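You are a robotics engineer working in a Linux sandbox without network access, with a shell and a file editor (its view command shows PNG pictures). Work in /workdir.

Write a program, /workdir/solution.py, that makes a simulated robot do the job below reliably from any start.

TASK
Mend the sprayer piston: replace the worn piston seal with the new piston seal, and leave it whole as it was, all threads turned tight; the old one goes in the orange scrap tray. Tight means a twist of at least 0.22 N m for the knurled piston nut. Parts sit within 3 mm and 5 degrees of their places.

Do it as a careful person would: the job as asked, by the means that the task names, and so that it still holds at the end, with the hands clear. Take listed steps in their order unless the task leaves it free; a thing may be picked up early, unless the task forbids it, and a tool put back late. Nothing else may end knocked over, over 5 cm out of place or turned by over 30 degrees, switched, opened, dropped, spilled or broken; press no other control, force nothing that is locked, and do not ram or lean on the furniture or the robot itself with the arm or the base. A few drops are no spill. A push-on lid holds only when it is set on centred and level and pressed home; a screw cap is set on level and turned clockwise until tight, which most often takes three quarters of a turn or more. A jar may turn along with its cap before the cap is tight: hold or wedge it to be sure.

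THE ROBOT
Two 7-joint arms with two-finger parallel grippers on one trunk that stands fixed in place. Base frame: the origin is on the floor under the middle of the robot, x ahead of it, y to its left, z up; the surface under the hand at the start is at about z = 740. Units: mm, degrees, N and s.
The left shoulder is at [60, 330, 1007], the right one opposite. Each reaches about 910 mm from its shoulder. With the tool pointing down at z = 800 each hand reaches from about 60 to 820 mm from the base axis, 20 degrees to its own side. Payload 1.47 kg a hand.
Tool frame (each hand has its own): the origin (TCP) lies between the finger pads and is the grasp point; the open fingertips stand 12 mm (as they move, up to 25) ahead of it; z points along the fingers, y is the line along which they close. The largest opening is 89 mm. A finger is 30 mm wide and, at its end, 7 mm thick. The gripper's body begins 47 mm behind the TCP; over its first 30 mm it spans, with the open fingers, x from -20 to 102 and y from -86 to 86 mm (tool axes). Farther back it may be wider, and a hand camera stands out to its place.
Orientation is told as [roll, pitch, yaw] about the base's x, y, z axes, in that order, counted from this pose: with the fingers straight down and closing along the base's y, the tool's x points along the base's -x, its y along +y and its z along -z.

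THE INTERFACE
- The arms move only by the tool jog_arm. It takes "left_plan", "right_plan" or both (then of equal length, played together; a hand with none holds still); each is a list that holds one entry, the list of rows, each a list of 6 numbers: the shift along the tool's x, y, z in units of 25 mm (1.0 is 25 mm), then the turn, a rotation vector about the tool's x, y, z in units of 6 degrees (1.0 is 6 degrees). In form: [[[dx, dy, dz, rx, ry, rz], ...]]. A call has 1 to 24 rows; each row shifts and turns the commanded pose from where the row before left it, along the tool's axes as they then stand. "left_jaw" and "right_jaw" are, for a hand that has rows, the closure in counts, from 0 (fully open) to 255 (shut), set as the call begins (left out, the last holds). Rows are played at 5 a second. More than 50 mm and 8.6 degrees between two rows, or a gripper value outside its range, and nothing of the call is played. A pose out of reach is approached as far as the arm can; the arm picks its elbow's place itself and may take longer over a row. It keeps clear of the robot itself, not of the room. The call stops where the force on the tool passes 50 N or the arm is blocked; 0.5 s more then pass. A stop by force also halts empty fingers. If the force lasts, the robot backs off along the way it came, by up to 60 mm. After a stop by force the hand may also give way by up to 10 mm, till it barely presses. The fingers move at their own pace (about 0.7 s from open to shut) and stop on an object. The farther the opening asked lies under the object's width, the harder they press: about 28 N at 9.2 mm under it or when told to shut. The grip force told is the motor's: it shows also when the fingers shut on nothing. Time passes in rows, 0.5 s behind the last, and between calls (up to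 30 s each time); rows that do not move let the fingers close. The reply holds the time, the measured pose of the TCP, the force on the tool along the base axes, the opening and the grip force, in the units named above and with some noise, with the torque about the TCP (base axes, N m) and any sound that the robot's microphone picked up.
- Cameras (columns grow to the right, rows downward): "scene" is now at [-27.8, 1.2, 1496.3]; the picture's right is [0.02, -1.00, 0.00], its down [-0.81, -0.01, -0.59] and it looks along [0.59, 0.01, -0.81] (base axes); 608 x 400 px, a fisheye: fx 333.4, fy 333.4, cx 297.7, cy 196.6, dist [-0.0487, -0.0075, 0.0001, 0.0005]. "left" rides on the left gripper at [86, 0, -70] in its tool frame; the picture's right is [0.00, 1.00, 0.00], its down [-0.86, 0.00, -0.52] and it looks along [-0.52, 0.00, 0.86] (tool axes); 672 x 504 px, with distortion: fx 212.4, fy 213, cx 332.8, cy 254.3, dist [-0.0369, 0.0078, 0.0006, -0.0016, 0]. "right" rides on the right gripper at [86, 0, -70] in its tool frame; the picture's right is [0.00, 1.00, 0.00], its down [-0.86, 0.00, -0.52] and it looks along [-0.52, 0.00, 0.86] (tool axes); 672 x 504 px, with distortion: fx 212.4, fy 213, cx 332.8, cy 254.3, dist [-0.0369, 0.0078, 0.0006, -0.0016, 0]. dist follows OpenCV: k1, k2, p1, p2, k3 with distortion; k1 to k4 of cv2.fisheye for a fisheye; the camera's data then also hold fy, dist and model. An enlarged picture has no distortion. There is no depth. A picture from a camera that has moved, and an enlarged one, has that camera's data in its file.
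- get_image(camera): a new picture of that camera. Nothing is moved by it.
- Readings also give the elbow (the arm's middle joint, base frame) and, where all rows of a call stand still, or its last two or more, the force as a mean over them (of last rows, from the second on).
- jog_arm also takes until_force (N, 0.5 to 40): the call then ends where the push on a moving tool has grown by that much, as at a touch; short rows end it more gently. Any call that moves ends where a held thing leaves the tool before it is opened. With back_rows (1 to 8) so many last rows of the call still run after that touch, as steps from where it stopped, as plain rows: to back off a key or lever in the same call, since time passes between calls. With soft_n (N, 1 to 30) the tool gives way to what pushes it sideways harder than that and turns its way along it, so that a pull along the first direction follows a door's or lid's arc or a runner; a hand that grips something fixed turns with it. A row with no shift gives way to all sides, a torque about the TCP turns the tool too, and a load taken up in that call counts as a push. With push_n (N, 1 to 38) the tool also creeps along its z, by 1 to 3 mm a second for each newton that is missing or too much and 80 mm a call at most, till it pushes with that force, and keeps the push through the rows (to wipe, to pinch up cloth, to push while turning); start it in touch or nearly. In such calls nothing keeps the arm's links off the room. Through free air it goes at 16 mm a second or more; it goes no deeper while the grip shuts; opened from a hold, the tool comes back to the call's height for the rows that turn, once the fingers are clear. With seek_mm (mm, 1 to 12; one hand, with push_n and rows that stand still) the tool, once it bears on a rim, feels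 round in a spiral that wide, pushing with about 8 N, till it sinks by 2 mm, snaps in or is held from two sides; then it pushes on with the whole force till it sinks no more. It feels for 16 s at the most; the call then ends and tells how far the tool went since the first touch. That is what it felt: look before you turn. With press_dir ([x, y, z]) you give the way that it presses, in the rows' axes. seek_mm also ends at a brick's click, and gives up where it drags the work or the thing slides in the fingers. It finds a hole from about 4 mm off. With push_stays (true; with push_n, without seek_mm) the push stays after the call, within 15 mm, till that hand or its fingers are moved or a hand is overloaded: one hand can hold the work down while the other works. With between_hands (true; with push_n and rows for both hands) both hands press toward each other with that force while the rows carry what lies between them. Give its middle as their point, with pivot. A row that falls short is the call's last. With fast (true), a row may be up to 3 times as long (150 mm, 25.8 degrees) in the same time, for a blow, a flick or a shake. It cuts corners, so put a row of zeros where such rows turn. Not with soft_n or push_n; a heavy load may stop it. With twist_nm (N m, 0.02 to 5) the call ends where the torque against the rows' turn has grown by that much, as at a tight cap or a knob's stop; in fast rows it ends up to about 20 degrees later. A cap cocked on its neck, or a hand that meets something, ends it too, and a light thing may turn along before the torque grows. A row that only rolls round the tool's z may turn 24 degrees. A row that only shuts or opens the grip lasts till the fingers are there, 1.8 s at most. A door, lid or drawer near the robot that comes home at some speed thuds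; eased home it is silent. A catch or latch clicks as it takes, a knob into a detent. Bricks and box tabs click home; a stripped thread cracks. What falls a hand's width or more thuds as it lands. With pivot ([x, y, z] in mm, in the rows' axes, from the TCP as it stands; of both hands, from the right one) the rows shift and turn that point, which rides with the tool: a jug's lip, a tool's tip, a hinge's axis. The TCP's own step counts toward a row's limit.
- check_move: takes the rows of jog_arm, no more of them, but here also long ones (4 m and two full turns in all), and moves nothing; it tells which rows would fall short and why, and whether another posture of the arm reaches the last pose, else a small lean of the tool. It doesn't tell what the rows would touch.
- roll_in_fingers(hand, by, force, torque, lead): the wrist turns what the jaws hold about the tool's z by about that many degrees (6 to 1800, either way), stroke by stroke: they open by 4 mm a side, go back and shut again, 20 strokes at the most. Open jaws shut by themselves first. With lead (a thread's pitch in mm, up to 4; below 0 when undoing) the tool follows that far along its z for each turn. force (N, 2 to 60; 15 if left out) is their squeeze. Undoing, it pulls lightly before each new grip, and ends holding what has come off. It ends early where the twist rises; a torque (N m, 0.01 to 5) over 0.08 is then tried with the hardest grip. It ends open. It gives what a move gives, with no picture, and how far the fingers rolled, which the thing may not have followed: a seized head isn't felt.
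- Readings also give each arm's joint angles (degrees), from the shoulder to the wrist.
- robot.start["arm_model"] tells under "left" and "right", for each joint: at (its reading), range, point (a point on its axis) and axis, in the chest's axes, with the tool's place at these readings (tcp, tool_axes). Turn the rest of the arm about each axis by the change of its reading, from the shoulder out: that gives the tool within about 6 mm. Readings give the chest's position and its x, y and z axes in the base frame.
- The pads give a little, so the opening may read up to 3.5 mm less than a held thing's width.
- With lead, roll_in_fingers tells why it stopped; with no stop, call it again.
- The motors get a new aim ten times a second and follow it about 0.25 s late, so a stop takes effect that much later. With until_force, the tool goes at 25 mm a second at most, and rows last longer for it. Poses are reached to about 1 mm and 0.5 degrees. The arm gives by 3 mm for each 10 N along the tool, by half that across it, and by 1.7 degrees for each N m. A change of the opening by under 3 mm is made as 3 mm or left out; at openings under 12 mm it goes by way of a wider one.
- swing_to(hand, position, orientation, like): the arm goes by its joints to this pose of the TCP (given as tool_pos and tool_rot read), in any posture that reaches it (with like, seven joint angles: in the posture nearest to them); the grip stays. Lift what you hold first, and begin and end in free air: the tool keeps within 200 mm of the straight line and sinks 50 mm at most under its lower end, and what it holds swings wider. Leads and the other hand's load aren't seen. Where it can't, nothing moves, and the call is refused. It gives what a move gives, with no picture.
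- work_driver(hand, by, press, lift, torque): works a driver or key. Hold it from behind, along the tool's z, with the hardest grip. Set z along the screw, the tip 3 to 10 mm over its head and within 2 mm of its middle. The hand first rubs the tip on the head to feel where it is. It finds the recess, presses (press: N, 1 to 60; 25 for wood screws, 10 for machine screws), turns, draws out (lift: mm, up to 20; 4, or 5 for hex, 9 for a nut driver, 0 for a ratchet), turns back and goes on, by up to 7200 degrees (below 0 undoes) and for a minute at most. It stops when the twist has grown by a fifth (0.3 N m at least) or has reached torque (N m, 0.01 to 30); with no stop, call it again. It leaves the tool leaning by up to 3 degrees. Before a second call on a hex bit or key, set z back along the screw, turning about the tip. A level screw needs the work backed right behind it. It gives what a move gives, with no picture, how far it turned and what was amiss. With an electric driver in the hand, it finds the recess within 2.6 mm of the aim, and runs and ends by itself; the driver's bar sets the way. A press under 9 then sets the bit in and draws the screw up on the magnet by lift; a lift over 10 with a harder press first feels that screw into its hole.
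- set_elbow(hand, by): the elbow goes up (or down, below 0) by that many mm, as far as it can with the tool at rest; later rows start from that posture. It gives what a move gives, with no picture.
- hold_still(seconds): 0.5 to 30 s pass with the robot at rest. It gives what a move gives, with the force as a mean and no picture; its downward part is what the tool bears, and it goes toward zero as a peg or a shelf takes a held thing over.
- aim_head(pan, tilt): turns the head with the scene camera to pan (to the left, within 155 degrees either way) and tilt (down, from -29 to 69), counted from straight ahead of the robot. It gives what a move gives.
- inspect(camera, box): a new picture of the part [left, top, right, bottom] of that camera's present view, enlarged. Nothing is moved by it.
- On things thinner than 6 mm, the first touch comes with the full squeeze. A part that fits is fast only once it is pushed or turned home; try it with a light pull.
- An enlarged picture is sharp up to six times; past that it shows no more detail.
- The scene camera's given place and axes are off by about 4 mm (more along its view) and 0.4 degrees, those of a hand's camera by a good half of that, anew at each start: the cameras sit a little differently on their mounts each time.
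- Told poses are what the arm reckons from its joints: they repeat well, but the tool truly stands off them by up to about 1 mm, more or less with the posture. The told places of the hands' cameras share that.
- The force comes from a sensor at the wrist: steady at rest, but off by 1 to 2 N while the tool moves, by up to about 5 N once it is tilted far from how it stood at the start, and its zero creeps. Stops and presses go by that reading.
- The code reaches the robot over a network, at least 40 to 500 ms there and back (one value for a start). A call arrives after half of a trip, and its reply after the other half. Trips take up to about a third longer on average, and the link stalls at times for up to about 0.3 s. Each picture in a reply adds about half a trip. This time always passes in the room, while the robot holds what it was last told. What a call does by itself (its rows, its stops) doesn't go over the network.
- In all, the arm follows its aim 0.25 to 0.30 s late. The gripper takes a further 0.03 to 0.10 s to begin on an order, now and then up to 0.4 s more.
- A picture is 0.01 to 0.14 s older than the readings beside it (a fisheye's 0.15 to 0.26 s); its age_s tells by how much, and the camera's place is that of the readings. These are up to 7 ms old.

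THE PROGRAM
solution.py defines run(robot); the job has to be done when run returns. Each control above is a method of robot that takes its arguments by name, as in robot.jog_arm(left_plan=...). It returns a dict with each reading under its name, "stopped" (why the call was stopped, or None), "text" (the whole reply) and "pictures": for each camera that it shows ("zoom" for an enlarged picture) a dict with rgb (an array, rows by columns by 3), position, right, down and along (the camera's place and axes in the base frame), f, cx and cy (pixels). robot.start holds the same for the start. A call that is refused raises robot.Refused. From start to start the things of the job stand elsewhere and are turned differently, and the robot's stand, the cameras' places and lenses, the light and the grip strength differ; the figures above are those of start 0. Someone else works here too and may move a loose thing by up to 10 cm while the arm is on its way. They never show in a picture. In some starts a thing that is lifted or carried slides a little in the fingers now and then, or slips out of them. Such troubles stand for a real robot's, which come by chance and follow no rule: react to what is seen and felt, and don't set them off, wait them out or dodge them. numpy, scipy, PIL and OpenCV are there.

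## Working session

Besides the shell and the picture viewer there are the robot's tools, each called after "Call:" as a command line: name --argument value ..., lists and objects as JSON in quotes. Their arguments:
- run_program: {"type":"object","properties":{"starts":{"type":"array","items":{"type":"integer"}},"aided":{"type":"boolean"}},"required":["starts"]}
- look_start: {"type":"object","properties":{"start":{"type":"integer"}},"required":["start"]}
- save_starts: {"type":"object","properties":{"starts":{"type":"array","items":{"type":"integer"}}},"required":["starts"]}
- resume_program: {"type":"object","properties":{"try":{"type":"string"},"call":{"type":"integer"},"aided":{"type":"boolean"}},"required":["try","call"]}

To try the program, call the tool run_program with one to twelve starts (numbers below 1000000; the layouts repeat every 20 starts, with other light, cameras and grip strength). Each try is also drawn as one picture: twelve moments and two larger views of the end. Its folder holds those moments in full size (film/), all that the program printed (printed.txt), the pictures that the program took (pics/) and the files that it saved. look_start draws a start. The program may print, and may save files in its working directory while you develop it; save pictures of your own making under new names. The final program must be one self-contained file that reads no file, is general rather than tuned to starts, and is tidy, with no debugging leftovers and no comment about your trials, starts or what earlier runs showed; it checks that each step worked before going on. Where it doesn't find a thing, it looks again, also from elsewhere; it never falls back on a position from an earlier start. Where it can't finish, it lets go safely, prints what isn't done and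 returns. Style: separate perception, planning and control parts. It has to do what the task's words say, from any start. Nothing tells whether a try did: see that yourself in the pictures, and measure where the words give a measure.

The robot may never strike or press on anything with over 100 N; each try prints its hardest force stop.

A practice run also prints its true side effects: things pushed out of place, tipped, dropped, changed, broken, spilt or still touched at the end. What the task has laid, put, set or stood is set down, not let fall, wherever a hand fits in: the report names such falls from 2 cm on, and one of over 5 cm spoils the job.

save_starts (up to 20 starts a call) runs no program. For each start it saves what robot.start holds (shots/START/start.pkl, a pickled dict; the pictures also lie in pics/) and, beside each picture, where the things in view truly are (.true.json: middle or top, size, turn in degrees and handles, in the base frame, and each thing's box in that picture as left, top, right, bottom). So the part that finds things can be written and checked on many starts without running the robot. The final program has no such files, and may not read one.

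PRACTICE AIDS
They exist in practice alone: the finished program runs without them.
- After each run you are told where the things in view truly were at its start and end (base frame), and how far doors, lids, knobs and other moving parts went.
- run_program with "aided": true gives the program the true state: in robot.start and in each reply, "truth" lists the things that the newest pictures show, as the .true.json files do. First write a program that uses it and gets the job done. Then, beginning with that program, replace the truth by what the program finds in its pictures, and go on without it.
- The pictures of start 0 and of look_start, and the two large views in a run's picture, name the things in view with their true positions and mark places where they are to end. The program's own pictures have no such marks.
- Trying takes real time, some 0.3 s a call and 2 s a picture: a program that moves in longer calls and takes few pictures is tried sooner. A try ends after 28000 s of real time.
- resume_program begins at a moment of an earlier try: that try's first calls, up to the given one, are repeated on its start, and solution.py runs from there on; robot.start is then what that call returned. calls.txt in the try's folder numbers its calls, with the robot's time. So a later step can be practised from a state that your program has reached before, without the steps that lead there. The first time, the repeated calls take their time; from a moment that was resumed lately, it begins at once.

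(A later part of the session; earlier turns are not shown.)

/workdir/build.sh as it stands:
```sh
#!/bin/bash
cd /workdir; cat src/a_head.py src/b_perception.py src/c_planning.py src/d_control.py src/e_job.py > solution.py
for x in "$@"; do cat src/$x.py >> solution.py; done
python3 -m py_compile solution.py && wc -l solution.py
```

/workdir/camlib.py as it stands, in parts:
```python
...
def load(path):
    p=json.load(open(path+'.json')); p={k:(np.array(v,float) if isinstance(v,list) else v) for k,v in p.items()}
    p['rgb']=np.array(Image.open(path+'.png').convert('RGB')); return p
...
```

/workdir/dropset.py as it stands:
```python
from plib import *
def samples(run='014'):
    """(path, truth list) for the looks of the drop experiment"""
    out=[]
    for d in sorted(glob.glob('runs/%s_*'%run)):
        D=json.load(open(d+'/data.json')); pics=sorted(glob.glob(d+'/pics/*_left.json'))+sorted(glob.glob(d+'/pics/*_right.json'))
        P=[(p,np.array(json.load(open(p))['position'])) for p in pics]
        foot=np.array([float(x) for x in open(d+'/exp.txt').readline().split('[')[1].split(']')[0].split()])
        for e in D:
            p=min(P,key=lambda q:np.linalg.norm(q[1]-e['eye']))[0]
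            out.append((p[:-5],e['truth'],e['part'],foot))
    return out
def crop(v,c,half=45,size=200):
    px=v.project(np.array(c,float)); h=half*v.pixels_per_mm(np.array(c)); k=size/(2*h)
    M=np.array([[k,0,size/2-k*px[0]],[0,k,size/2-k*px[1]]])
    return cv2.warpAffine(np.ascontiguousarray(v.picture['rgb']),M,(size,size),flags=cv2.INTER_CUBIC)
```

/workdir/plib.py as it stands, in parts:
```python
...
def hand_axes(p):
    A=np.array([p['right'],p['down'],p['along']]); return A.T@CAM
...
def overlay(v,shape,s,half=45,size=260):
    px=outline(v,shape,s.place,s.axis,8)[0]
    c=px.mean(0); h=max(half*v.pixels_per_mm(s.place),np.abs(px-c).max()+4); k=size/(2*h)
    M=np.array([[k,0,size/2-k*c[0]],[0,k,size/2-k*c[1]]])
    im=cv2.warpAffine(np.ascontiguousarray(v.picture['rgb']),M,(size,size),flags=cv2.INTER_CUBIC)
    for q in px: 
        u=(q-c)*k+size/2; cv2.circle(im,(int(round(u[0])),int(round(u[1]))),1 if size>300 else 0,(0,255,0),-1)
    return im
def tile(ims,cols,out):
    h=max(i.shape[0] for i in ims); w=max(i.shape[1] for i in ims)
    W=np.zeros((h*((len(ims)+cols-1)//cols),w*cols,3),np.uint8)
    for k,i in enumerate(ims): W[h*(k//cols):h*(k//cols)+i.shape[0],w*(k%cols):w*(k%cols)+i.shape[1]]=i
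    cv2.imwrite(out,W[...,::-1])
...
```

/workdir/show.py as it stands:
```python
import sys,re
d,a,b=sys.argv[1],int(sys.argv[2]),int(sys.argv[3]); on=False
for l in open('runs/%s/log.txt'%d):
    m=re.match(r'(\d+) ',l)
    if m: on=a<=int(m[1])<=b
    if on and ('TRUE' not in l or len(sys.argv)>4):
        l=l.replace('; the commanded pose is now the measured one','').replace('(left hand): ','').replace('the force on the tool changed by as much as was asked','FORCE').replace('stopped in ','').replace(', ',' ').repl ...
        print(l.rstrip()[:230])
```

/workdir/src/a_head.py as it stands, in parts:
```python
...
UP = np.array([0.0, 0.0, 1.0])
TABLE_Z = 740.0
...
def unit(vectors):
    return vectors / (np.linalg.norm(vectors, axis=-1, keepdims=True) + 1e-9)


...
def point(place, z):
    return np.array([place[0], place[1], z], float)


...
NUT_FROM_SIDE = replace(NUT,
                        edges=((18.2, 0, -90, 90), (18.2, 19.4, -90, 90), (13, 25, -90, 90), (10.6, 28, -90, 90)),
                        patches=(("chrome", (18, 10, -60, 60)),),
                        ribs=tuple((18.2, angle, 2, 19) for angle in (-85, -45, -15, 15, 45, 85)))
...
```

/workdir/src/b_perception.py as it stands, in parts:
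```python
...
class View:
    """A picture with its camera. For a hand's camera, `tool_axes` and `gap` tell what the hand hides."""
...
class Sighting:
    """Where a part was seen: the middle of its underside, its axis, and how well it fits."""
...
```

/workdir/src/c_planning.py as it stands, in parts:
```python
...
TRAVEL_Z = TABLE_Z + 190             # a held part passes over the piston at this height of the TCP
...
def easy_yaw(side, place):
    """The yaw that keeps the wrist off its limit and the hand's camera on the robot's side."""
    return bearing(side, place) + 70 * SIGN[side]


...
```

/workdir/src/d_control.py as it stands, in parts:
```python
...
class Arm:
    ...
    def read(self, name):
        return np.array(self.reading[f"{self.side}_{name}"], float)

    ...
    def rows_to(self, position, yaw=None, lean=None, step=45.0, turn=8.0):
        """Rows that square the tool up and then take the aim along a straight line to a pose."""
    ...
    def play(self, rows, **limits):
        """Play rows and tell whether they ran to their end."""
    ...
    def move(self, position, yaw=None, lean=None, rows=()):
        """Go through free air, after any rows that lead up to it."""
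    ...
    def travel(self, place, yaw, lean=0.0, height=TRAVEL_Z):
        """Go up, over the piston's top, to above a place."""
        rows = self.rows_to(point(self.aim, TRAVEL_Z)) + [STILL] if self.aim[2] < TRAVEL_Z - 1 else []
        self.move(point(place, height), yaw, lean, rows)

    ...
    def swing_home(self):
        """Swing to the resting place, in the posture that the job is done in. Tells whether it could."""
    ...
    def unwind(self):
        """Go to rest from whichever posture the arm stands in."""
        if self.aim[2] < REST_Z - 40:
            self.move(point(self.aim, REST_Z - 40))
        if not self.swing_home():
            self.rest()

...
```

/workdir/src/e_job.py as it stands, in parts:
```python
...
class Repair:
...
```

Call:
run_program --starts '[128,130,133,134,136,137]' --aided true

```text
start 128: the program crashed; ended at 129 s after 44 calls; force stops 0; side effects: none; picture: runs/015_start128/film.png
truly, at the start (base frame, mm): new piston seal middle [430.0, -37.0, 747.0], turned 149.0 degrees; blue packing ring middle [540.0, 70.0, 821.0], turned -90.0 degrees; leather packing ring middle [540.0, 70.0, 832.0], turned -90.0 degrees; blue packing ring middle [540.0, 70.0, 843.0], turned -90.0 degrees; brass gland middle [540.0, 70.0, 855.0], turned -90.0 degrees; knurled piston nut middle [540.0, 70.0, 875.0], turned -90.0 degrees; worn piston seal middle [540.0, 70.0, 809.0], turned -90.0 degrees; scrap top [511.0, -159.0, 744.0], turned 89.0 degrees; orange scrap tray middle [511.0, -159.0, 752.0], turned 89.0 degrees
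truly, at the end (base frame, mm): new piston seal middle [430.0, -37.0, 747.0], turned 149.0 degrees; blue packing ring middle [540.0, 70.0, 821.0], turned -90.0 degrees; leather packing ring middle [540.0, 70.0, 832.0], turned -90.0 degrees; blue packing ring middle [540.0, 70.0, 843.0], turned -90.0 degrees; brass gland middle [540.0, 70.0, 855.0], turned -90.0 degrees; knurled piston nut middle [406.0, 94.0, 759.0], turned -14.0 degrees; worn piston seal middle [540.0, 70.0, 809.0], turned -90.0 degrees; scrap top [511.0, -159.0, 744.0], turned 89.0 degrees; orange scrap tray middle [511.0, -159.0, 752.0], turned 89.0 degrees; arm cover middle [430.0, 456.0, 757.0], turned -90.0 degrees; leaflet middle [791.0, 95.0, 873.0], turned -107.0 degrees; white sample box right front ear middle [370.0, -491.0, 741.0], turned to -0.0 degrees (shut 90.0, open 0.0); white sample box inner wall middle [475.0, -439.0, 741.0], turned to 0.0 degrees (shut 90.0, open 0.0); white sample box wall top middle [475.0, -466.0, 741.0], turned to -0.0 degrees (shut 90.0, open 0.0); flange cover middle [477.0, 485.0, 755.0], turned -90.0 degrees; white sample box front wall middle [475.0, -493.0, 741.0], turned to -0.0 degrees (shut 90.0, open 0.0)
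truly, parts that move: white sample box right front ear turns from 90 (shut) to 0 (open) degrees: -0 at the start, -0 to -0 on the way, -0 at the end; white sample box inner wall turns from 90 (shut) to 0 (open) degrees: 0 at the start, 0 to 0 on the way, 0 at the end; white sample box wall top turns from 90 (shut) to 0 (open) degrees: -0 at the start, -0 to -0 on the way, -0 at the end; white sample box front wall turns from 90 (shut) to 0 (open) degrees: -0 at the start, -0 to -0 on the way, -0 at the end
Traceback (most recent call last):
  File "solution.py", line 1262, in run
    _run(_Spy(robot)); log('END real',_time.time()-_T0)
    ~~~~^^^^^^^^^^^^^
  File "solution.py", line 1290, in _run
    c,t=looks(place,axis,(0,80,160,230))
        ~~~~~^^^^^^^^^^^^^^^^^^^^^^^^^^^
  File "solution.py", line 1275, in looks
    arm.travel(c,easy_yaw('left',c)+turn+rng.uniform(-25,25)); arm.move(point(c,rp.foot[2]+115))
                                                               ~~~~~~~~^^^^^^^^^^^^^^^^^^^^^^^^^
  File "solution.py", line 656, in move
    raise Unfinished(f"the {self.side} hand cannot get to {np.round(position)}")
<run_path>.Unfinished: the left hand cannot get to [407.  97. 856.]

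start 130: the program crashed; ended at 126 s after 44 calls; force stops 0; side effects: none; picture: runs/015_start130/film.png
truly, at the start (base frame, mm): new piston seal middle [423.0, -63.0, 747.0], turned 109.0 degrees; blue packing ring middle [540.0, 70.0, 821.0], turned -90.0 degrees; leather packing ring middle [540.0, 70.0, 832.0], turned -90.0 degrees; blue packing ring middle [540.0, 70.0, 843.0], turned -90.0 degrees; brass gland middle [540.0, 70.0, 855.0], turned -90.0 degrees; knurled piston nut middle [540.0, 70.0, 875.0], turned -90.0 degrees; worn piston seal middle [540.0, 70.0, 809.0], turned -90.0 degrees; scrap top [533.0, -118.0, 744.0], turned 87.0 degrees; orange scrap tray middle [533.0, -118.0, 752.0], turned 87.0 degrees
truly, at the end (base frame, mm): new piston seal middle [423.0, -63.0, 747.0], turned 109.0 degrees; blue packing ring middle [540.0, 70.0, 821.0], turned -90.0 degrees; leather packing ring middle [540.0, 70.0, 832.0], turned -90.0 degrees; blue packing ring middle [540.0, 70.0, 843.0], turned -90.0 degrees; brass gland middle [540.0, 70.0, 855.0], turned -90.0 degrees; knurled piston nut middle [408.0, 92.0, 759.0], turned 1.0 degrees; worn piston seal middle [540.0, 70.0, 809.0], turned -90.0 degrees; scrap top [533.0, -118.0, 744.0], turned 87.0 degrees; orange scrap tray middle [533.0, -118.0, 752.0], turned 87.0 degrees; arm cover middle [430.0, 456.0, 757.0], turned -90.0 degrees; white sample box right front ear middle [370.0, -491.0, 741.0], turned to -0.0 degrees (shut 90.0, open 0.0); leaflet middle [799.0, 149.0, 873.0], turned -98.0 degrees; white sample box inner wall middle [475.0, -440.0, 741.0], turned to 0.0 degrees (shut 90.0, open 0.0); white sample box wall top middle [475.0, -466.0, 741.0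], turned to -0.0 degrees (shut 90.0, open 0.0); flange cover middle [477.0, 485.0, 755.0], turned -90.0 degrees; white sample box front wall middle [475.0, -493.0, 741.0], turned to -0.0 degrees (shut 90.0, open 0.0)
truly, parts that move: white sample box right front ear turns from 90 (shut) to 0 (open) degrees: -0 at the start, -0 to -0 on the way, -0 at the end; white sample box inner wall turns from 90 (shut) to 0 (open) degrees: 0 at the start, 0 to 0 on the way, 0 at the end; white sample box wall top turns from 90 (shut) to 0 (open) degrees: -0 at the start, -0 to -0 on the way, -0 at the end; white sample box front wall turns from 90 (shut) to 0 (open) degrees: -0 at the start, -0 to -0 on the way, -0 at the end
Traceback (most recent call last):
  File "solution.py", line 1262, in run
    _run(_Spy(robot)); log('END real',_time.time()-_T0)
    ~~~~^^^^^^^^^^^^^
  File "solution.py", line 1290, in _run
    c,t=looks(place,axis,(0,80,160,230))
        ~~~~~^^^^^^^^^^^^^^^^^^^^^^^^^^^
  File "solution.py", line 1275, in looks
    arm.travel(c,easy_yaw('left',c)+turn+rng.uniform(-25,25)); arm.move(point(c,rp.foot[2]+115))
                                                               ~~~~~~~~^^^^^^^^^^^^^^^^^^^^^^^^^
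  File "solution.py", line 656, in move
    raise Unfinished(f"the {self.side} hand cannot get to {np.round(position)}")
<run_path>.Unfinished: the left hand cannot get to [407.  97. 855.]

start 133: the program crashed; ended at 128 s after 47 calls; force stops 0; side effects: none; picture: runs/015_start133/film.png
truly, at the start (base frame, mm): new piston seal middle [412.0, 69.0, 747.0], turned -108.0 degrees; blue packing ring middle [540.0, 120.0, 821.0], turned -90.0 degrees; leather packing ring middle [540.0, 120.0, 832.0], turned -90.0 degrees; blue packing ring middle [540.0, 120.0, 843.0], turned -90.0 degrees; brass gland middle [540.0, 120.0, 855.0], turned -90.0 degrees; knurled piston nut middle [540.0, 120.0, 875.0], turned -90.0 degrees; worn piston seal middle [540.0, 120.0, 809.0], turned -90.0 degrees; scrap top [603.0, -62.0, 744.0], turned -119.0 degrees; orange scrap tray middle [603.0, -62.0, 752.0], turned -119.0 degrees; arm cover middle [430.0, 506.0, 757.0], turned -90.0 degrees
truly, at the end (base frame, mm): new piston seal middle [412.0, 69.0, 747.0], turned -108.0 degrees; blue packing ring middle [540.0, 120.0, 821.0], turned -90.0 degrees; leather packing ring middle [540.0, 120.0, 832.0], turned -90.0 degrees; blue packing ring middle [540.0, 120.0, 843.0], turned -90.0 degrees; brass gland middle [540.0, 120.0, 855.0], turned -90.0 degrees; knurled piston nut middle [406.0, 153.0, 759.0], turned 13.0 degrees; worn piston seal middle [540.0, 120.0, 809.0], turned -90.0 degrees; scrap top [603.0, -62.0, 744.0], turned -119.0 degrees; orange scrap tray middle [603.0, -62.0, 752.0], turned -119.0 degrees; white sample box right front ear middle [370.0, -441.0, 741.0], turned to -0.0 degrees (shut 90.0, open 0.0); arm cover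 middle [430.0, 506.0, 757.0], turned -90.0 degrees; white sample box inner wall middle [475.0, -389.0, 741.0], turned to 0.0 degrees (shut 90.0, open 0.0); leaflet middle [801.0, 159.0, 873.0], turned -86.0 degrees; white sample box wall top middle [475.0, -416.0, 741.0], turned to -0.0 degrees (shut 90.0, open 0.0); white sample box front wall middle [475.0, -443.0, 741.0], turned to -0.0 degrees (shut 90.0, open 0.0); flange cover middle [477.0, 535.0, 755.0], turned -90.0 degrees
truly, parts that move: white sample box right front ear turns from 90 (shut) to 0 (open) degrees: -0 at the start, -0 to -0 on the way, -0 at the end; white sample box inner wall turns from 90 (shut) to 0 (open) degrees: 0 at the start, 0 to 0 on the way, 0 at the end; white sample box wall top turns from 90 (shut) to 0 (open) degrees: -0 at the start, -0 to -0 on the way, -0 at the end; white sample box front wall turns from 90 (shut) to 0 (open) degrees: -0 at the start, -0 to -0 on the way, -0 at the end; white sample box right side turns from 90 (shut) to 0 (open) degrees: 0 at the start, 0 to 0 on the way, 0 at the end
Traceback (most recent call last):
  File "solution.py", line 1262, in run
    _run(_Spy(robot)); log('END real',_time.time()-_T0)
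    ~~~~^^^^^^^^^^^^^
  File "solution.py", line 1290, in _run
    c,t=looks(place,axis,(0,80,160,230))
        ~~~~~^^^^^^^^^^^^^^^^^^^^^^^^^^^
  File "solution.py", line 1275, in looks
    arm.travel(c,easy_yaw('left',c)+turn+rng.uniform(-25,25)); arm.move(point(c,rp.foot[2]+115))
                                                               ~~~~~~~~^^^^^^^^^^^^^^^^^^^^^^^^^
  File "solution.py", line 656, in move
    raise Unfinished(f"the {self.side} hand cannot get to {np.round(position)}")
<run_path>.Unfinished: the left hand cannot get to [405. 155. 855.]

start 134: the program crashed; ended at 133 s after 44 calls; force stops 0; side effects: none; picture: runs/015_start134/film.png
truly, at the start (base frame, mm): new piston seal middle [586.0, -50.0, 747.0], turned 5.0 degrees; blue packing ring middle [540.0, 70.0, 821.0], turned -90.0 degrees; leather packing ring middle [540.0, 70.0, 832.0], turned -90.0 degrees; blue packing ring middle [540.0, 70.0, 843.0], turned -90.0 degrees; brass gland middle [540.0, 70.0, 855.0], turned -90.0 degrees; knurled piston nut middle [540.0, 70.0, 875.0], turned -90.0 degrees; worn piston seal middle [540.0, 70.0, 809.0], turned -90.0 degrees; scrap top [593.0, -163.0, 744.0], turned -106.0 degrees; orange scrap tray middle [593.0, -163.0, 752.0], turned -106.0 degrees; white sample box inner wall middle [475.0, -439.0, 741.0], turned to 0.0 degrees (shut 90.0, open 0.0); white sample box wall top middle [475.0, -466.0, 741.0], turned to -0.0 degrees (shut 90.0, open 0.0); white sample box right front ear middle [370.0, -491.0, 741.0], turned to -0.0 degrees (shut 90.0, open 0.0); white sample box front wall middle [475.0, -493.0, 741.0], turned to -0.0 degrees (shut 90.0, open 0.0)
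truly, at the end (base frame, mm): new piston seal middle [586.0, -50.0, 747.0], turned 5.0 degrees; blue packing ring middle [540.0, 70.0, 821.0], turned -90.0 degrees; leather packing ring middle [540.0, 70.0, 832.0], turned -90.0 degrees; blue packing ring middle [540.0, 70.0, 843.0], turned -90.0 degrees; brass gland middle [540.0, 70.0, 855.0], turned -90.0 degrees; knurled piston nut middle [416.0, 120.0, 754.0], turned -4.0 degrees; worn piston seal middle [540.0, 70.0, 809.0], turned -90.0 degrees; scrap top [593.0, -163.0, 744.0], turned -106.0 degrees; orange scrap tray middle [593.0, -163.0, 752.0], turned -106.0 degrees; arm cover middle [430.0, 456.0, 757.0], turned -90.0 degrees; white sample box right front ear middle [370.0, -491.0, 741.0], turned to -0.0 degrees (shut 90.0, open 0.0); white sample box inner wall middle [475.0, -439.0, 741.0], turned to 0.0 degrees (shut 90.0, open 0.0); white sample box wall top middle [475.0, -466.0, 741.0], turned to -0.0 degrees (shut 90.0, open 0.0); leaflet middle [814.0, 131.0, 873.0], turned -82.0 degrees; flange cover middle [477.0, 485.0, 755.0], turned -90.0 degrees; white sample box front wall middle [475.0, -493.0, 741.0], turned to -0.0 degrees (shut 90.0, open 0.0)
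truly, parts that move: white sample box inner wall turns from 90 (shut) to 0 (open) degrees: 0 at the start, 0 to 0 on the way, 0 at the end; white sample box wall top turns from 90 (shut) to 0 (open) degrees: -0 at the start, -0 to -0 on the way, -0 at the end; white sample box right front ear turns from 90 (shut) to 0 (open) degrees: -0 at the start, -0 to -0 on the way, -0 at the end; white sample box front wall turns from 90 (shut) to 0 (open) degrees: -0 at the start, -0 to -0 on the way, -0 at the end
Traceback (most recent call last):
  File "solution.py", line 1262, in run
    _run(_Spy(robot)); log('END real',_time.time()-_T0)
    ~~~~^^^^^^^^^^^^^
  File "solution.py", line 1290, in _run
    c,t=looks(place,axis,(0,80,160,230))
        ~~~~~^^^^^^^^^^^^^^^^^^^^^^^^^^^
  File "solution.py", line 1275, in looks
    arm.travel(c,easy_yaw('left',c)+turn+rng.uniform(-25,25)); arm.move(point(c,rp.foot[2]+115))
                                                               ~~~~~~~~^^^^^^^^^^^^^^^^^^^^^^^^^
  File "solution.py", line 656, in move
    raise Unfinished(f"the {self.side} hand cannot get to {np.round(position)}")
<run_path>.Unfinished: the left hand cannot get to [408.  98. 855.]

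start 136: the program crashed; ended at 185 s after 83 calls; force stops 0; side effects: ap nut is still touched; picture: runs/015_start136/film.png
truly, at the start (base frame, mm): new piston seal middle [444.0, -99.0, 747.0], turned -146.0 degrees; blue packing ring middle [540.0, -30.0, 821.0], turned -90.0 degrees; leather packing ring middle [540.0, -30.0, 832.0], turned -90.0 degrees; blue packing ring middle [540.0, -30.0, 843.0], turned -90.0 degrees; brass gland middle [540.0, -30.0, 855.0], turned -90.0 degrees; knurled piston nut middle [540.0, -30.0, 875.0], turned -90.0 degrees; worn piston seal middle [540.0, -30.0, 809.0], turned -90.0 degrees; scrap top [581.0, -202.0, 744.0], turned 88.0 degrees; orange scrap tray middle [581.0, -202.0, 752.0], turned 88.0 degrees; arm cover middle [430.0, 356.0, 757.0], turned -90.0 degrees; door buffer middle [380.0, 385.0, 752.0], turned -90.0 degrees; flange cover middle [477.0, 385.0, 755.0], turned -90.0 degrees; hinge damper middle [427.0, 414.0, 762.0], turned -90.0 degrees; fittings board middle [505.0, 385.0, 752.0], turned -90.0 degrees
truly, at the end (base frame, mm): new piston seal middle [444.0, -99.0, 747.0], turned -146.0 degrees; blue packing ring middle [540.0, -30.0, 821.0], turned -90.0 degrees; leather packing ring middle [540.0, -30.0, 832.0], turned -90.0 degrees; blue packing ring middle [540.0, -30.0, 843.0], turned -90.0 degrees; brass gland middle [540.0, -30.0, 855.0], turned -90.0 degrees; knurled piston nut middle [402.0, -10.0, 920.0], turned 131.0 degrees; worn piston seal middle [540.0, -30.0, 809.0], turned -90.0 degrees; scrap top [581.0, -202.0, 744.0], turned 88.0 degrees; orange scrap tray middle [581.0, -202.0, 752.0], turned 88.0 degrees; leaflet middle [759.0, 4.0, 873.0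], turned -89.0 degrees; arm cover middle [430.0, 356.0, 757.0], turned -90.0 degrees; door buffer middle [380.0, 385.0, 752.0], turned -90.0 degrees; flange cover middle [477.0, 385.0, 755.0], turned -90.0 degrees; fittings board middle [505.0, 385.0, 752.0], turned -90.0 degrees; white sample box inner wall middle [475.0, -539.0, 741.0], turned to 0.0 degrees (shut 90.0, open 0.0); white sample box right front ear middle [370.0, -591.0, 741.0], turned to -0.0 degrees (shut 90.0, open 0.0)
truly, parts that move: white sample box inner wall turns from 90 (shut) to 0 (open) degrees: 0 at the start, 0 to 0 on the way, 0 at the end; white sample box right front ear turns from 90 (shut) to 0 (open) degrees: -0 at the start, -0 to -0 on the way, -0 at the end
Traceback (most recent call last):
  File "solution.py", line 1262, in run
    _run(_Spy(robot)); log('END real',_time.time()-_T0)
    ~~~~^^^^^^^^^^^^^
  File "solution.py", line 1298, in _run
    yaw=lay(lean); axis=tool_axes(yaw)@loc
  File "solution.py", line 1285, in lay
    arm.travel(place,yaw,lean); arm.move(place+85*UP); arm.feel(place+39*UP,step=5) or arm.feel(place+19*UP,force=4,step=2)
    ~~~~~~~~~~^^^^^^^^^^^^^^^^
  File "solution.py", line 661, in travel
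    self.move(point(place, height), yaw, lean, rows)
    ~~~~~~~~~^^^^^^^^^^^^^^^^^^^^^^^^^^^^^^^^^^^^^^^
  File "solution.py", line 651, in move
    if not self.play(rows) or np.linalg.norm(self.position - position) > 5:
           ~~~~~~~~~^^^^^^
  File "solution.py", line 640, in play
    raise Slipped
<run_path>.Slipped

start 137: the program ran to its end; ended at 185 s after 76 calls; force stops 0; side effects: none; picture: runs/015_start137/film.png
truly, at the start (base frame, mm): new piston seal middle [550.0, 39.0, 747.0], turned -113.0 degrees; blue packing ring middle [640.0, 120.0, 821.0], turned -90.0 degrees; leather packing ring middle [640.0, 120.0, 832.0], turned -90.0 degrees; blue packing ring middle [640.0, 120.0, 843.0], turned -90.0 degrees; brass gland middle [640.0, 120.0, 855.0], turned -90.0 degrees; knurled piston nut middle [640.0, 120.0, 875.0], turned -90.0 degrees; worn piston seal middle [640.0, 120.0, 809.0], turned -90.0 degrees; scrap top [612.0, -95.0, 744.0], turned -71.0 degrees; orange scrap tray middle [612.0, -95.0, 752.0], turned -71.0 degrees; white sample box inner wall middle [575.0, -389.0, 741.0], turned to 0.0 degrees (shut 90.0, open 0.0); white sample box right front ear middle [470.0, -441.0, 741.0], turned to -0.0 degrees (shut 90.0, open 0.0); white sample box wall top middle [575.0, -416.0, 741.0], turned to -0.0 degrees (shut 90.0, open 0.0)
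truly, at the end (base frame, mm): new piston seal middle [550.0, 39.0, 747.0], turned -113.0 degrees; blue packing ring middle [640.0, 120.0, 821.0], turned -90.0 degrees; leather packing ring middle [640.0, 120.0, 832.0], turned -90.0 degrees; blue packing ring middle [640.0, 120.0, 843.0], turned -90.0 degrees; brass gland middle [640.0, 120.0, 855.0], turned -90.0 degrees; knurled piston nut middle [511.0, 164.0, 754.0], turned 128.0 degrees; worn piston seal middle [640.0, 120.0, 809.0], turned -90.0 degrees; scrap top [612.0, -95.0, 744.0], turned -71.0 degrees; orange scrap tray middle [612.0, -95.0, 752.0], turned -71.0 degrees; arm cover middle [530.0, 506.0, 757.0], turned -90.0 degrees; leaflet middle [894.0, 224.0, 873.0], turned -83.0 degrees; door buffer middle [480.0, 535.0, 752.0], turned -90.0 degrees; flange cover middle [577.0, 535.0, 755.0], turned -90.0 degrees; fittings board middle [605.0, 535.0, 752.0], turned -90.0 degrees; white sample box right front ear middle [470.0, -441.0, 741.0], turned to -0.0 degrees (shut 90.0, open 0.0); hinge damper middle [527.0, 564.0, 762.0], turned -90.0 degrees
truly, parts that move: white sample box inner wall turns from 90 (shut) to 0 (open) degrees: 0 at the start, 0 to 0 on the way, 0 at the end; white sample box right front ear turns from 90 (shut) to 0 (open) degrees: -0 at the start, -0 to -0 on the way, -0 at the end; white sample box wall top turns from 90 (shut) to 0 (open) degrees: -0 at the start, -0 to -0 on the way, -0 at the end; white sample box right side turns from 90 (shut) to 0 (open) degrees: 0 at the start, 0 to 0 on the way, 0 at the end
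```

```bash
cd /workdir && for d in runs/015_*; do echo $d; cat $d/exp.txt; done; for s in 128 133; do python3 show.py 015_start$s 40 48; done; python3 show.py 015_start136 78 84
```

```text
runs/015_start128
foot [539.44651277  69.87446936 740.5       ]
lay lean 66 yaw 76.15838713620859 z 27.100000000000023 F [ 1.3 -0.5 -0.6] joints [ 142.3  -72.9 -134.5  103.1 -157.9  -45.7   48.2]
runs/015_start130
foot [539.80921134  69.66774592 739.7       ]
lay lean 66 yaw 91.16253717268503 z 27.399999999999977 F [-0.2  1.1 -0.1] joints [ 128.5  -74.4 -130.5  118.8 -151.1  -27.9   41.7]
runs/015_start133
foot [539.88004015 120.24967349 740.        ]
lay lean 66 yaw 103.12871873832667 z 26.799999999999955 F [0.1 0.6 0.1] joints [ 111.2  -75.7 -129.6  128.1 -153.4  -21.7   40.1]
runs/015_start134
foot [540.15190761  70.12682938 740.        ]
lay lean 66 yaw 71.24093230118945 z 26.5 F [-0.5  0.2  0.5] joints [ 146.7  -73.6 -136.1   97.7 -159.   -51.2   48.4]
runs/015_start136
foot [540.56052735 -29.29953512 740.4       ]
lay lean 66 yaw 66.37014758275167 z 27.399999999999977 F [ 0.  -0.6 -0.6] joints [  22.2   64.3  -11.1   94.4 -100.6  -79.2   20.8]
   nut ([416.0, 19.0, 754.0], 180)
grip True 36.8 yaw 243.85968340536402 local [ 0.34 -0.94  0.  ] lean 45.0
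lay lean 45.0 yaw 46.37014758275167 z 27.899999999999977 F [ 0.2 -0.3 -0.4] joints [  11.2   63.7   19.3   73.  -153.5  -65.2   53.2]
   nut ([400.0, -9.0, 757.0], 137)
grip False 40.2 yaw 115.08438253032136 local [ 1.   -0.02  0.  ] lean 45.0
runs/015_start137
foot [640.15203568 119.58213332 741.1       ]
lay lean 66 yaw 62.774280519150956 z 27.299999999999955 F [ 1.5 -2.7  0. ] joints [  19.6   50.5  -26.1   97.9   67.8   97.6 -156.4]
   nut ([504.0, 147.0, 759.0], 90)
grip True 36.8 yaw 242.60039645422188 local [ 1.   -0.01  0.  ] lean 45.0
lay lean 45.0 yaw 47.774280519150956 z 32.799999999999955 F [ 0.8 -1.8  0.1] joints [ 132.4  -73.5 -110.   101.2  -28.5   70.7 -102.3]
   nut ([511.0, 164.0, 754.0], 0)
40 120.7 lay/feel l [407.1 97.5 767.6] [-0.3 65.9 75.6] F [1.3 -0.5 -0.6] Tz -0.16 w 35.5 28.4 j 142 48 until=4 row 8 FORCE; the commanded pose now li
41 122.5 lay/release l [407.1 97.5 767.6] [-0.4 65.9 75.6] F [1.2 -0.4 -0.7] Tz -0.17 w 49.1 0.1 j 142 48
42 126.1 looks/travel/move l [405.7 99.0 930.6] [-0.4 21.9 48.6] F [0.5 0.2 -0.1] Tz -0.01 w 49.1 0.0 j 174 76  left hand out of reach approached as far as the arm can: row 14 (row 14: joint 1 5 at its end (1 is at the shoulder); 
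43 127.3 looks/move l [395.4 90.6 896.5] [-0.9 22.3 48.5] F [0.6 0.2 -0.2] Tz -0.02 w 49.1 0.2 j 174 75  left hand out of reach approached as far as the arm can: row 2 (row 2: joint 1 5 at its end (1 is at the shoulder); short by 
44 128.6 looks/move l [394.7 91.4 896.6] [-0.5 22.6 48.6] F [0.7 0.2 0.1] Tz -0.02 w 49.1 0.1 j 174 75 until=15  left hand out of reach approached as far as the arm can: row 2 (row 2: joint 1 5 at its end (1 is at the shoulder); s
40 113.6 lay/travel/move l [404.9 155.5 928.3] [0.7 65.9 103.6] F [0.1 1.0 -1.8] Tz -0.05 w 36.0 27.8 j 99 79
41 115.0 lay/move l [404.7 155.9 823.2] [0.7 65.9 103.7] F [0.2 0.4 -1.5] Tz -0.05 w 36.0 28.1 j 108 51
42 117.7 lay/feel l [404.8 156.2 777.4] [0.6 65.9 103.6] F [0.2 0.5 -1.5] Tz -0.04 w 36.0 27.9 j 111 41 until=5.0
43 120.0 lay/feel l [404.7 156.1 766.8] [0.7 66.0 103.6] F [0.1 0.6 0.1] Tz -0.05 w 36.0 28.0 j 111 40 until=4 row 8 FORCE; the commanded pose now li
44 121.5 lay/release l [404.7 156.1 766.8] [0.7 66.0 103.6] F [0.2 0.5 0.1] Tz -0.04 w 49.2 0.0 j 111 40
45 125.4 looks/travel/move l [402.7 156.2 930.6] [-0.8 12.6 57.8] F [-0.2 0.2 -0.1] Tz 0.01 w 49.2 0.0 j 172 79  left hand out of reach approached as far as the arm can: row 16 (row 16: joint 1 5 at its end (1 is at the shoulder);
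46 126.5 looks/move l [397.2 151.2 894.3] [-1.2 13.0 57.7] F [-0.1 0.1 0.0] Tz 0.0 w 49.2 0.0 j 173 78  left hand out of reach approached as far as the arm can: row 2 (row 2: joint 1 5 at its end (1 is at the shoulder); short by 3
47 127.6 looks/move l [396.1 151.3 894.3] [-0.1 13.6 58.0] F [-0.3 0.2 0.0] Tz 0.01 w 49.2 0.1 j 173 79 until=15  left hand out of reach approached as far as the arm can: row 2 (row 2: joint 1 5 at its end (1 is at the shoulder); 
78 None inspect left _run_code/looks
79 175.0 travel/move l [399.7 -8.4 929.5] [0.0 0.2 115.3] F [-0.1 0.2 0.0] Tz 0.01 w 54.9 0.0 j 73 137
80 176.0 move l [400.4 -8.6 854.5] [0.1 0.0 115.2] F [0.2 -0.2 0.3] Tz 0.01 w 54.9 0.0 j 72 135
81 180.3 feel l [400.0 -8.7 770.9] [0.1 0.0 115.1] F [0.1 0.2 0.3] Tz 0.01 w 54.9 0.0 j 70 131 until=5.0
82 182.1 grip l [400.0 -8.6 771.0] [0.1 0.0 115.1] F [-0.1 0.4 0.5] Tz 0.01 w 40.2 28.2 j 70 131
83 185.3 lay/travel/move l [407.6 -1.7 930.4] [0.1 45.2 71.3] F [-0.5 -0.1 -1.9] Tz 0.03 w 40.2 27.6 j 38 52
```

```bash
cd /workdir && cp src/z_exp.py bak/z_exp_lay.py && cat > src/z_exp.py <<'EOF'

def _run(robot):
    rp=Repair(robot); arm=rp.arms['left']
    for a in rp.arms.values(): a.unwind()
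    P=open('exp.txt','w',buffering=1)
    J=lambda:'%s el%d'%(arm.read('joint angles').round().astype(int),arm.read('elbow')[2])
    for place in ((400,100),(480,-20),(520,200)):
        for turn in (-40,60,85,110,135,160,270):
            arm.swing_home(); yaw=easy_yaw('left',place)+turn; out=[]
            try:
                arm.travel(place,yaw); out.append(J())
                arm.move(point(place,TRAVEL_Z),lean=45); arm.move(point(place,TABLE_Z+50)); out.append(J())
                arm.travel(place,yaw); out.append(J())
            except Unfinished as e:
                out.append('FAIL '+J()); arm.play(arm.rows_to(arm.aim+80*UP))
            print(place,turn,*out,sep=' | ',file=P)
EOF
./build.sh z_debug z_exp
```

```text
1278 solution.py
```

Call:
run_program --starts '[78]' --aided true

```text
start 78: the program ran to its end; ended at 289 s after 113 calls; force stops 0; side effects: none; picture: runs/016_start78/film.png
truly, at the start (base frame, mm): new piston seal middle [580.0, -201.0, 747.0], turned 62.0 degrees; blue packing ring middle [690.0, 70.0, 821.0], turned -90.0 degrees; leather packing ring middle [690.0, 70.0, 832.0], turned -90.0 degrees; blue packing ring middle [690.0, 70.0, 843.0], turned -90.0 degrees; brass gland middle [690.0, 70.0, 855.0], turned -90.0 degrees; knurled piston nut middle [690.0, 70.0, 875.0], turned -90.0 degrees; worn piston seal middle [690.0, 70.0, 809.0], turned -90.0 degrees; scrap top [736.0, -143.0, 744.0], turned -123.0 degrees
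truly, at the end (base frame, mm): new piston seal middle [580.0, -201.0, 747.0], turned 62.0 degrees; blue packing ring middle [690.0, 70.0, 821.0], turned -90.0 degrees; leather packing ring middle [690.0, 70.0, 832.0], turned -90.0 degrees; blue packing ring middle [690.0, 70.0, 843.0], turned -90.0 degrees; brass gland middle [690.0, 70.0, 855.0], turned -90.0 degrees; knurled piston nut middle [690.0, 70.0, 875.0], turned -90.0 degrees; worn piston seal middle [690.0, 70.0, 809.0], turned -90.0 degrees; scrap top [736.0, -143.0, 744.0], turned -123.0 degrees; arm cover middle [580.0, 456.0, 757.0], turned -90.0 degrees; door buffer middle [530.0, 485.0, 752.0], turned -90.0 degrees; flange cover middle [627.0, 485.0, 755.0], turned -90.0 degrees; leaflet middle [868.0, 199.0, 873.0], turned -88.0 degrees; hinge damper middle [577.0, 514.0, 762.0], turned -90.0 degrees; fittings board middle [655.0, 485.0, 752.0], turned -90.0 degrees; yellow taped hinge middle [736.0, 485.0, 766.0], turned -90.0 degrees; orange scrap tray middle [736.0, -143.0, 752.0], turned -123.0 degrees
truly, parts that move: white sample box right front ear turns from 90 (shut) to 0 (open) degrees: -0 at the start, -0 to -0 on the way, -0 at the end; white sample box inner wall turns from 90 (shut) to 0 (open) degrees: 0 at the start, 0 to 0 on the way, 0 at the end
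```

```bash
cd /workdir && cat runs/016_start78/exp.txt | tr -s ' '
```

```text
(400, 100) | -40 | [ 40 -8 -6 133 -1 56 -149] el1305 | [ 32 38 -8 98 19 88 -168] el1207 | [ 37 -8 -3 133 0 56 -150] el1305
(400, 100) | 60 | [ 16 -9 18 133 4 56 -53] el1303 | [ 27 8 -7 148 91 40 -146] el1290 | [ 16 -9 17 133 3 56 -53] el1304
(400, 100) | 85 | [ 6 -10 27 133 6 56 -29] el1304 | [ 33 4 -4 152 128 27 -153] el1295 | [ 8 -10 26 133 5 56 -29] el1304
(400, 100) | 110 | [ 4 -10 29 133 5 56 -4] el1304 | [ 69 26 -37 167 -13 -55 19] el1251 | [-17 -14 49 133 12 57 -10] el1299
(400, 100) | 135 | [ -2 -10 35 132 7 56 20] el1303 | [-61 -46 110 166 -9 -34 67] el1199 | [ 14 -9 20 133 3 56 22] el1304
(400, 100) | 160 | [-11 -12 43 132 9 57 43] el1302 | [-48 -47 106 157 -6 0 88] el1195 | [ -9 -12 41 133 9 57 43] el1302
(400, 100) | 270 | [-48 -36 73 130 37 66 130] el1253 | [-95 -61 119 94 28 96 139] el1126 | [-46 -33 72 131 35 65 132] el1262
(480, -20) | -40 | [ 38 16 3 102 -1 61 -150] el1273 | [ 28 73 13 35 6 113 -153] el1042 | [ 27 17 15 102 -5 62 -147] el1272
(480, -20) | 60 | [ 25 17 17 102 -5 62 -46] el1272 | [ 6 28 27 123 74 28 -129] el1244 | [ 23 17 18 102 -6 62 -46] el1272
(480, -20) | 85 | [ 22 17 20 102 -6 62 -21] el1271 | [ 15 25 24 124 120 13 -147] el1253 | [ 21 18 21 102 -7 62 -20] el1271
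(480, -20) | 110 | [ 19 18 24 102 -8 62 6] el1271 | [ 38 29 2 142 1 -36 -2] el1238 | [ 41 16 -2 102 1 61 -1] el1272
(480, -20) | 135 | [ 16 18 27 102 -9 62 31] el1271 | [ 23 23 19 127 -118 26 135] el1256 | [ 18 18 25 102 -8 62 31] el1272
(480, -20) | 160 | [ 9 20 36 102 -13 62 59] el1267 | [ 26 28 26 122 -90 48 133] el1243 | [ 9 20 35 102 -13 62 58] el1268
(480, -20) | 270 | [ 0 23 46 102 -18 64 172] el1263 | FAIL [ 43 80 13 21 -22 119 166] el1009
(520, 200) | -40 | [ 29 4 -14 119 1 58 -151] el1296 | [ 15 50 -10 76 22 98 -167] el1153 | [ 28 4 -13 119 1 58 -151] el1295
(520, 200) | 60 | [ 12 4 4 119 0 57 -50] el1296 | [ 8 16 -3 136 88 39 -139] el1273 | [ 11 4 5 119 -1 57 -49] el1296
(520, 200) | 85 | [ 2 4 14 119 -2 58 -24] el1295 | [ 14 14 -1 139 125 24 -148] el1279 | [ 3 4 13 118 -1 58 -24] el1295
(520, 200) | 110 | [ 4 4 12 119 -1 58 0] el1296 | [ 34 26 -20 155 -8 -45 12] el1250 | [-10 4 27 119 -2 58 2] el1295
(520, 200) | 135 | [ 0 4 16 119 -1 58 26] el1296 | [ -24 18 43 141 -123 33 139] el1274 | [ -1 4 17 119 -1 57 26] el1295
(520, 200) | 160 | [ -4 4 20 119 -2 58 52] el1295 | [ -1 19 29 136 -92 47 139] el1269 | [ -5 4 21 119 -2 57 52] el1296
(520, 200) | 270 | [-24 5 41 118 -4 58 163] el1294 | [ 10 54 18 72 -21 102 175] el1141 | [ -3 4 19 119 -2 58 161] el1296
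```

```bash
cd /workdir && cat > nutset.py <<'EOF'
from dropset import *
def nut_samples(*runs):
    out=[]
    for run in runs:
      for d in sorted(glob.glob('runs/%s_*'%run)):
        if not os.path.exists(d+'/data.json'): continue
        D=json.load(open(d+'/data.json')); used=set()
        P={k:[(p[:-5],np.array(json.load(open(p))['position'])) for p in sorted(glob.glob(d+'/pics/*_%s.json'%k))] for k in('left','zoom')}
        for e in D:
            if not e['truth']: continue
            pp=[]
            for k in('left','zoom'):
                c=[q[0] for q in P[k] if np.linalg.norm(q[1]-e['eye'])<0.6 and q[0] not in used]
                pp.append(c[0] if c else None); used.add(pp[-1])
            if all(pp): out.append((*pp,e['truth'],np.array(e['axis'])))
    return out
def zview(pz,pl):
    p=camlib.load(pz); return View(p,hand_axes(camlib.load(pl)),55)
EOF
cat > t7.py <<'EOF'
from nutset import *
ims=[]
for pl,pz,t,ax in nut_samples('015'):
    v=zview(pz,pl); c=np.array(t['centre']); print(pz,t['tilt'],c,ax.round(2),v.rgb.shape)
    if t['tilt']==90:
        ax=unit(ax*[1,1,0]); s=Sighting(c-14*ax,ax,0,0); ims.append(overlay(v,NUT_FROM_SIDE,s,30,380))
    else: ims.append(crop(v,c,30,380))
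tile(ims,4,'v/a.png')
EOF
python3 t7.py
```

```text
runs/015_start136/pics/065_zoom 180 [416.  19. 754.] [ 0.4   0.92 -0.  ] (506, 672, 3)
runs/015_start136/pics/069_zoom 180 [416.  19. 754.] [ 0.4   0.92 -0.  ] (506, 672, 3)
runs/015_start136/pics/074_zoom 180 [416.  19. 754.] [ 0.4   0.92 -0.  ] (506, 672, 3)
runs/015_start136/pics/078_zoom 180 [416.  19. 754.] [ 0.4   0.92 -0.  ] (506, 672, 3)
runs/015_start136/pics/096_zoom 137 [400.  -9. 757.] [ 0.44 -0.9  -0.  ] (506, 672, 3)
runs/015_start136/pics/101_zoom 137 [400.  -9. 757.] [ 0.44 -0.9  -0.  ] (506, 672, 3)
runs/015_start137/pics/064_zoom 90 [504. 147. 759.] [ 0.46  0.89 -0.  ] (506, 672, 3)
runs/015_start137/pics/069_zoom 90 [504. 147. 759.] [ 0.46  0.89 -0.  ] (506, 672, 3)
runs/015_start137/pics/073_zoom 90 [504. 147. 759.] [ 0.46  0.89 -0.  ] (506, 672, 3)
runs/015_start137/pics/078_zoom 90 [504. 147. 759.] [ 0.46  0.89 -0.  ] (506, 672, 3)
runs/015_start137/pics/095_zoom 0 [511. 164. 754.] [-0.67 -0.75 -0.  ] (506, 672, 3)
runs/015_start137/pics/099_zoom 0 [511. 164. 754.] [-0.67 -0.75 -0.  ] (506, 672, 3)
```

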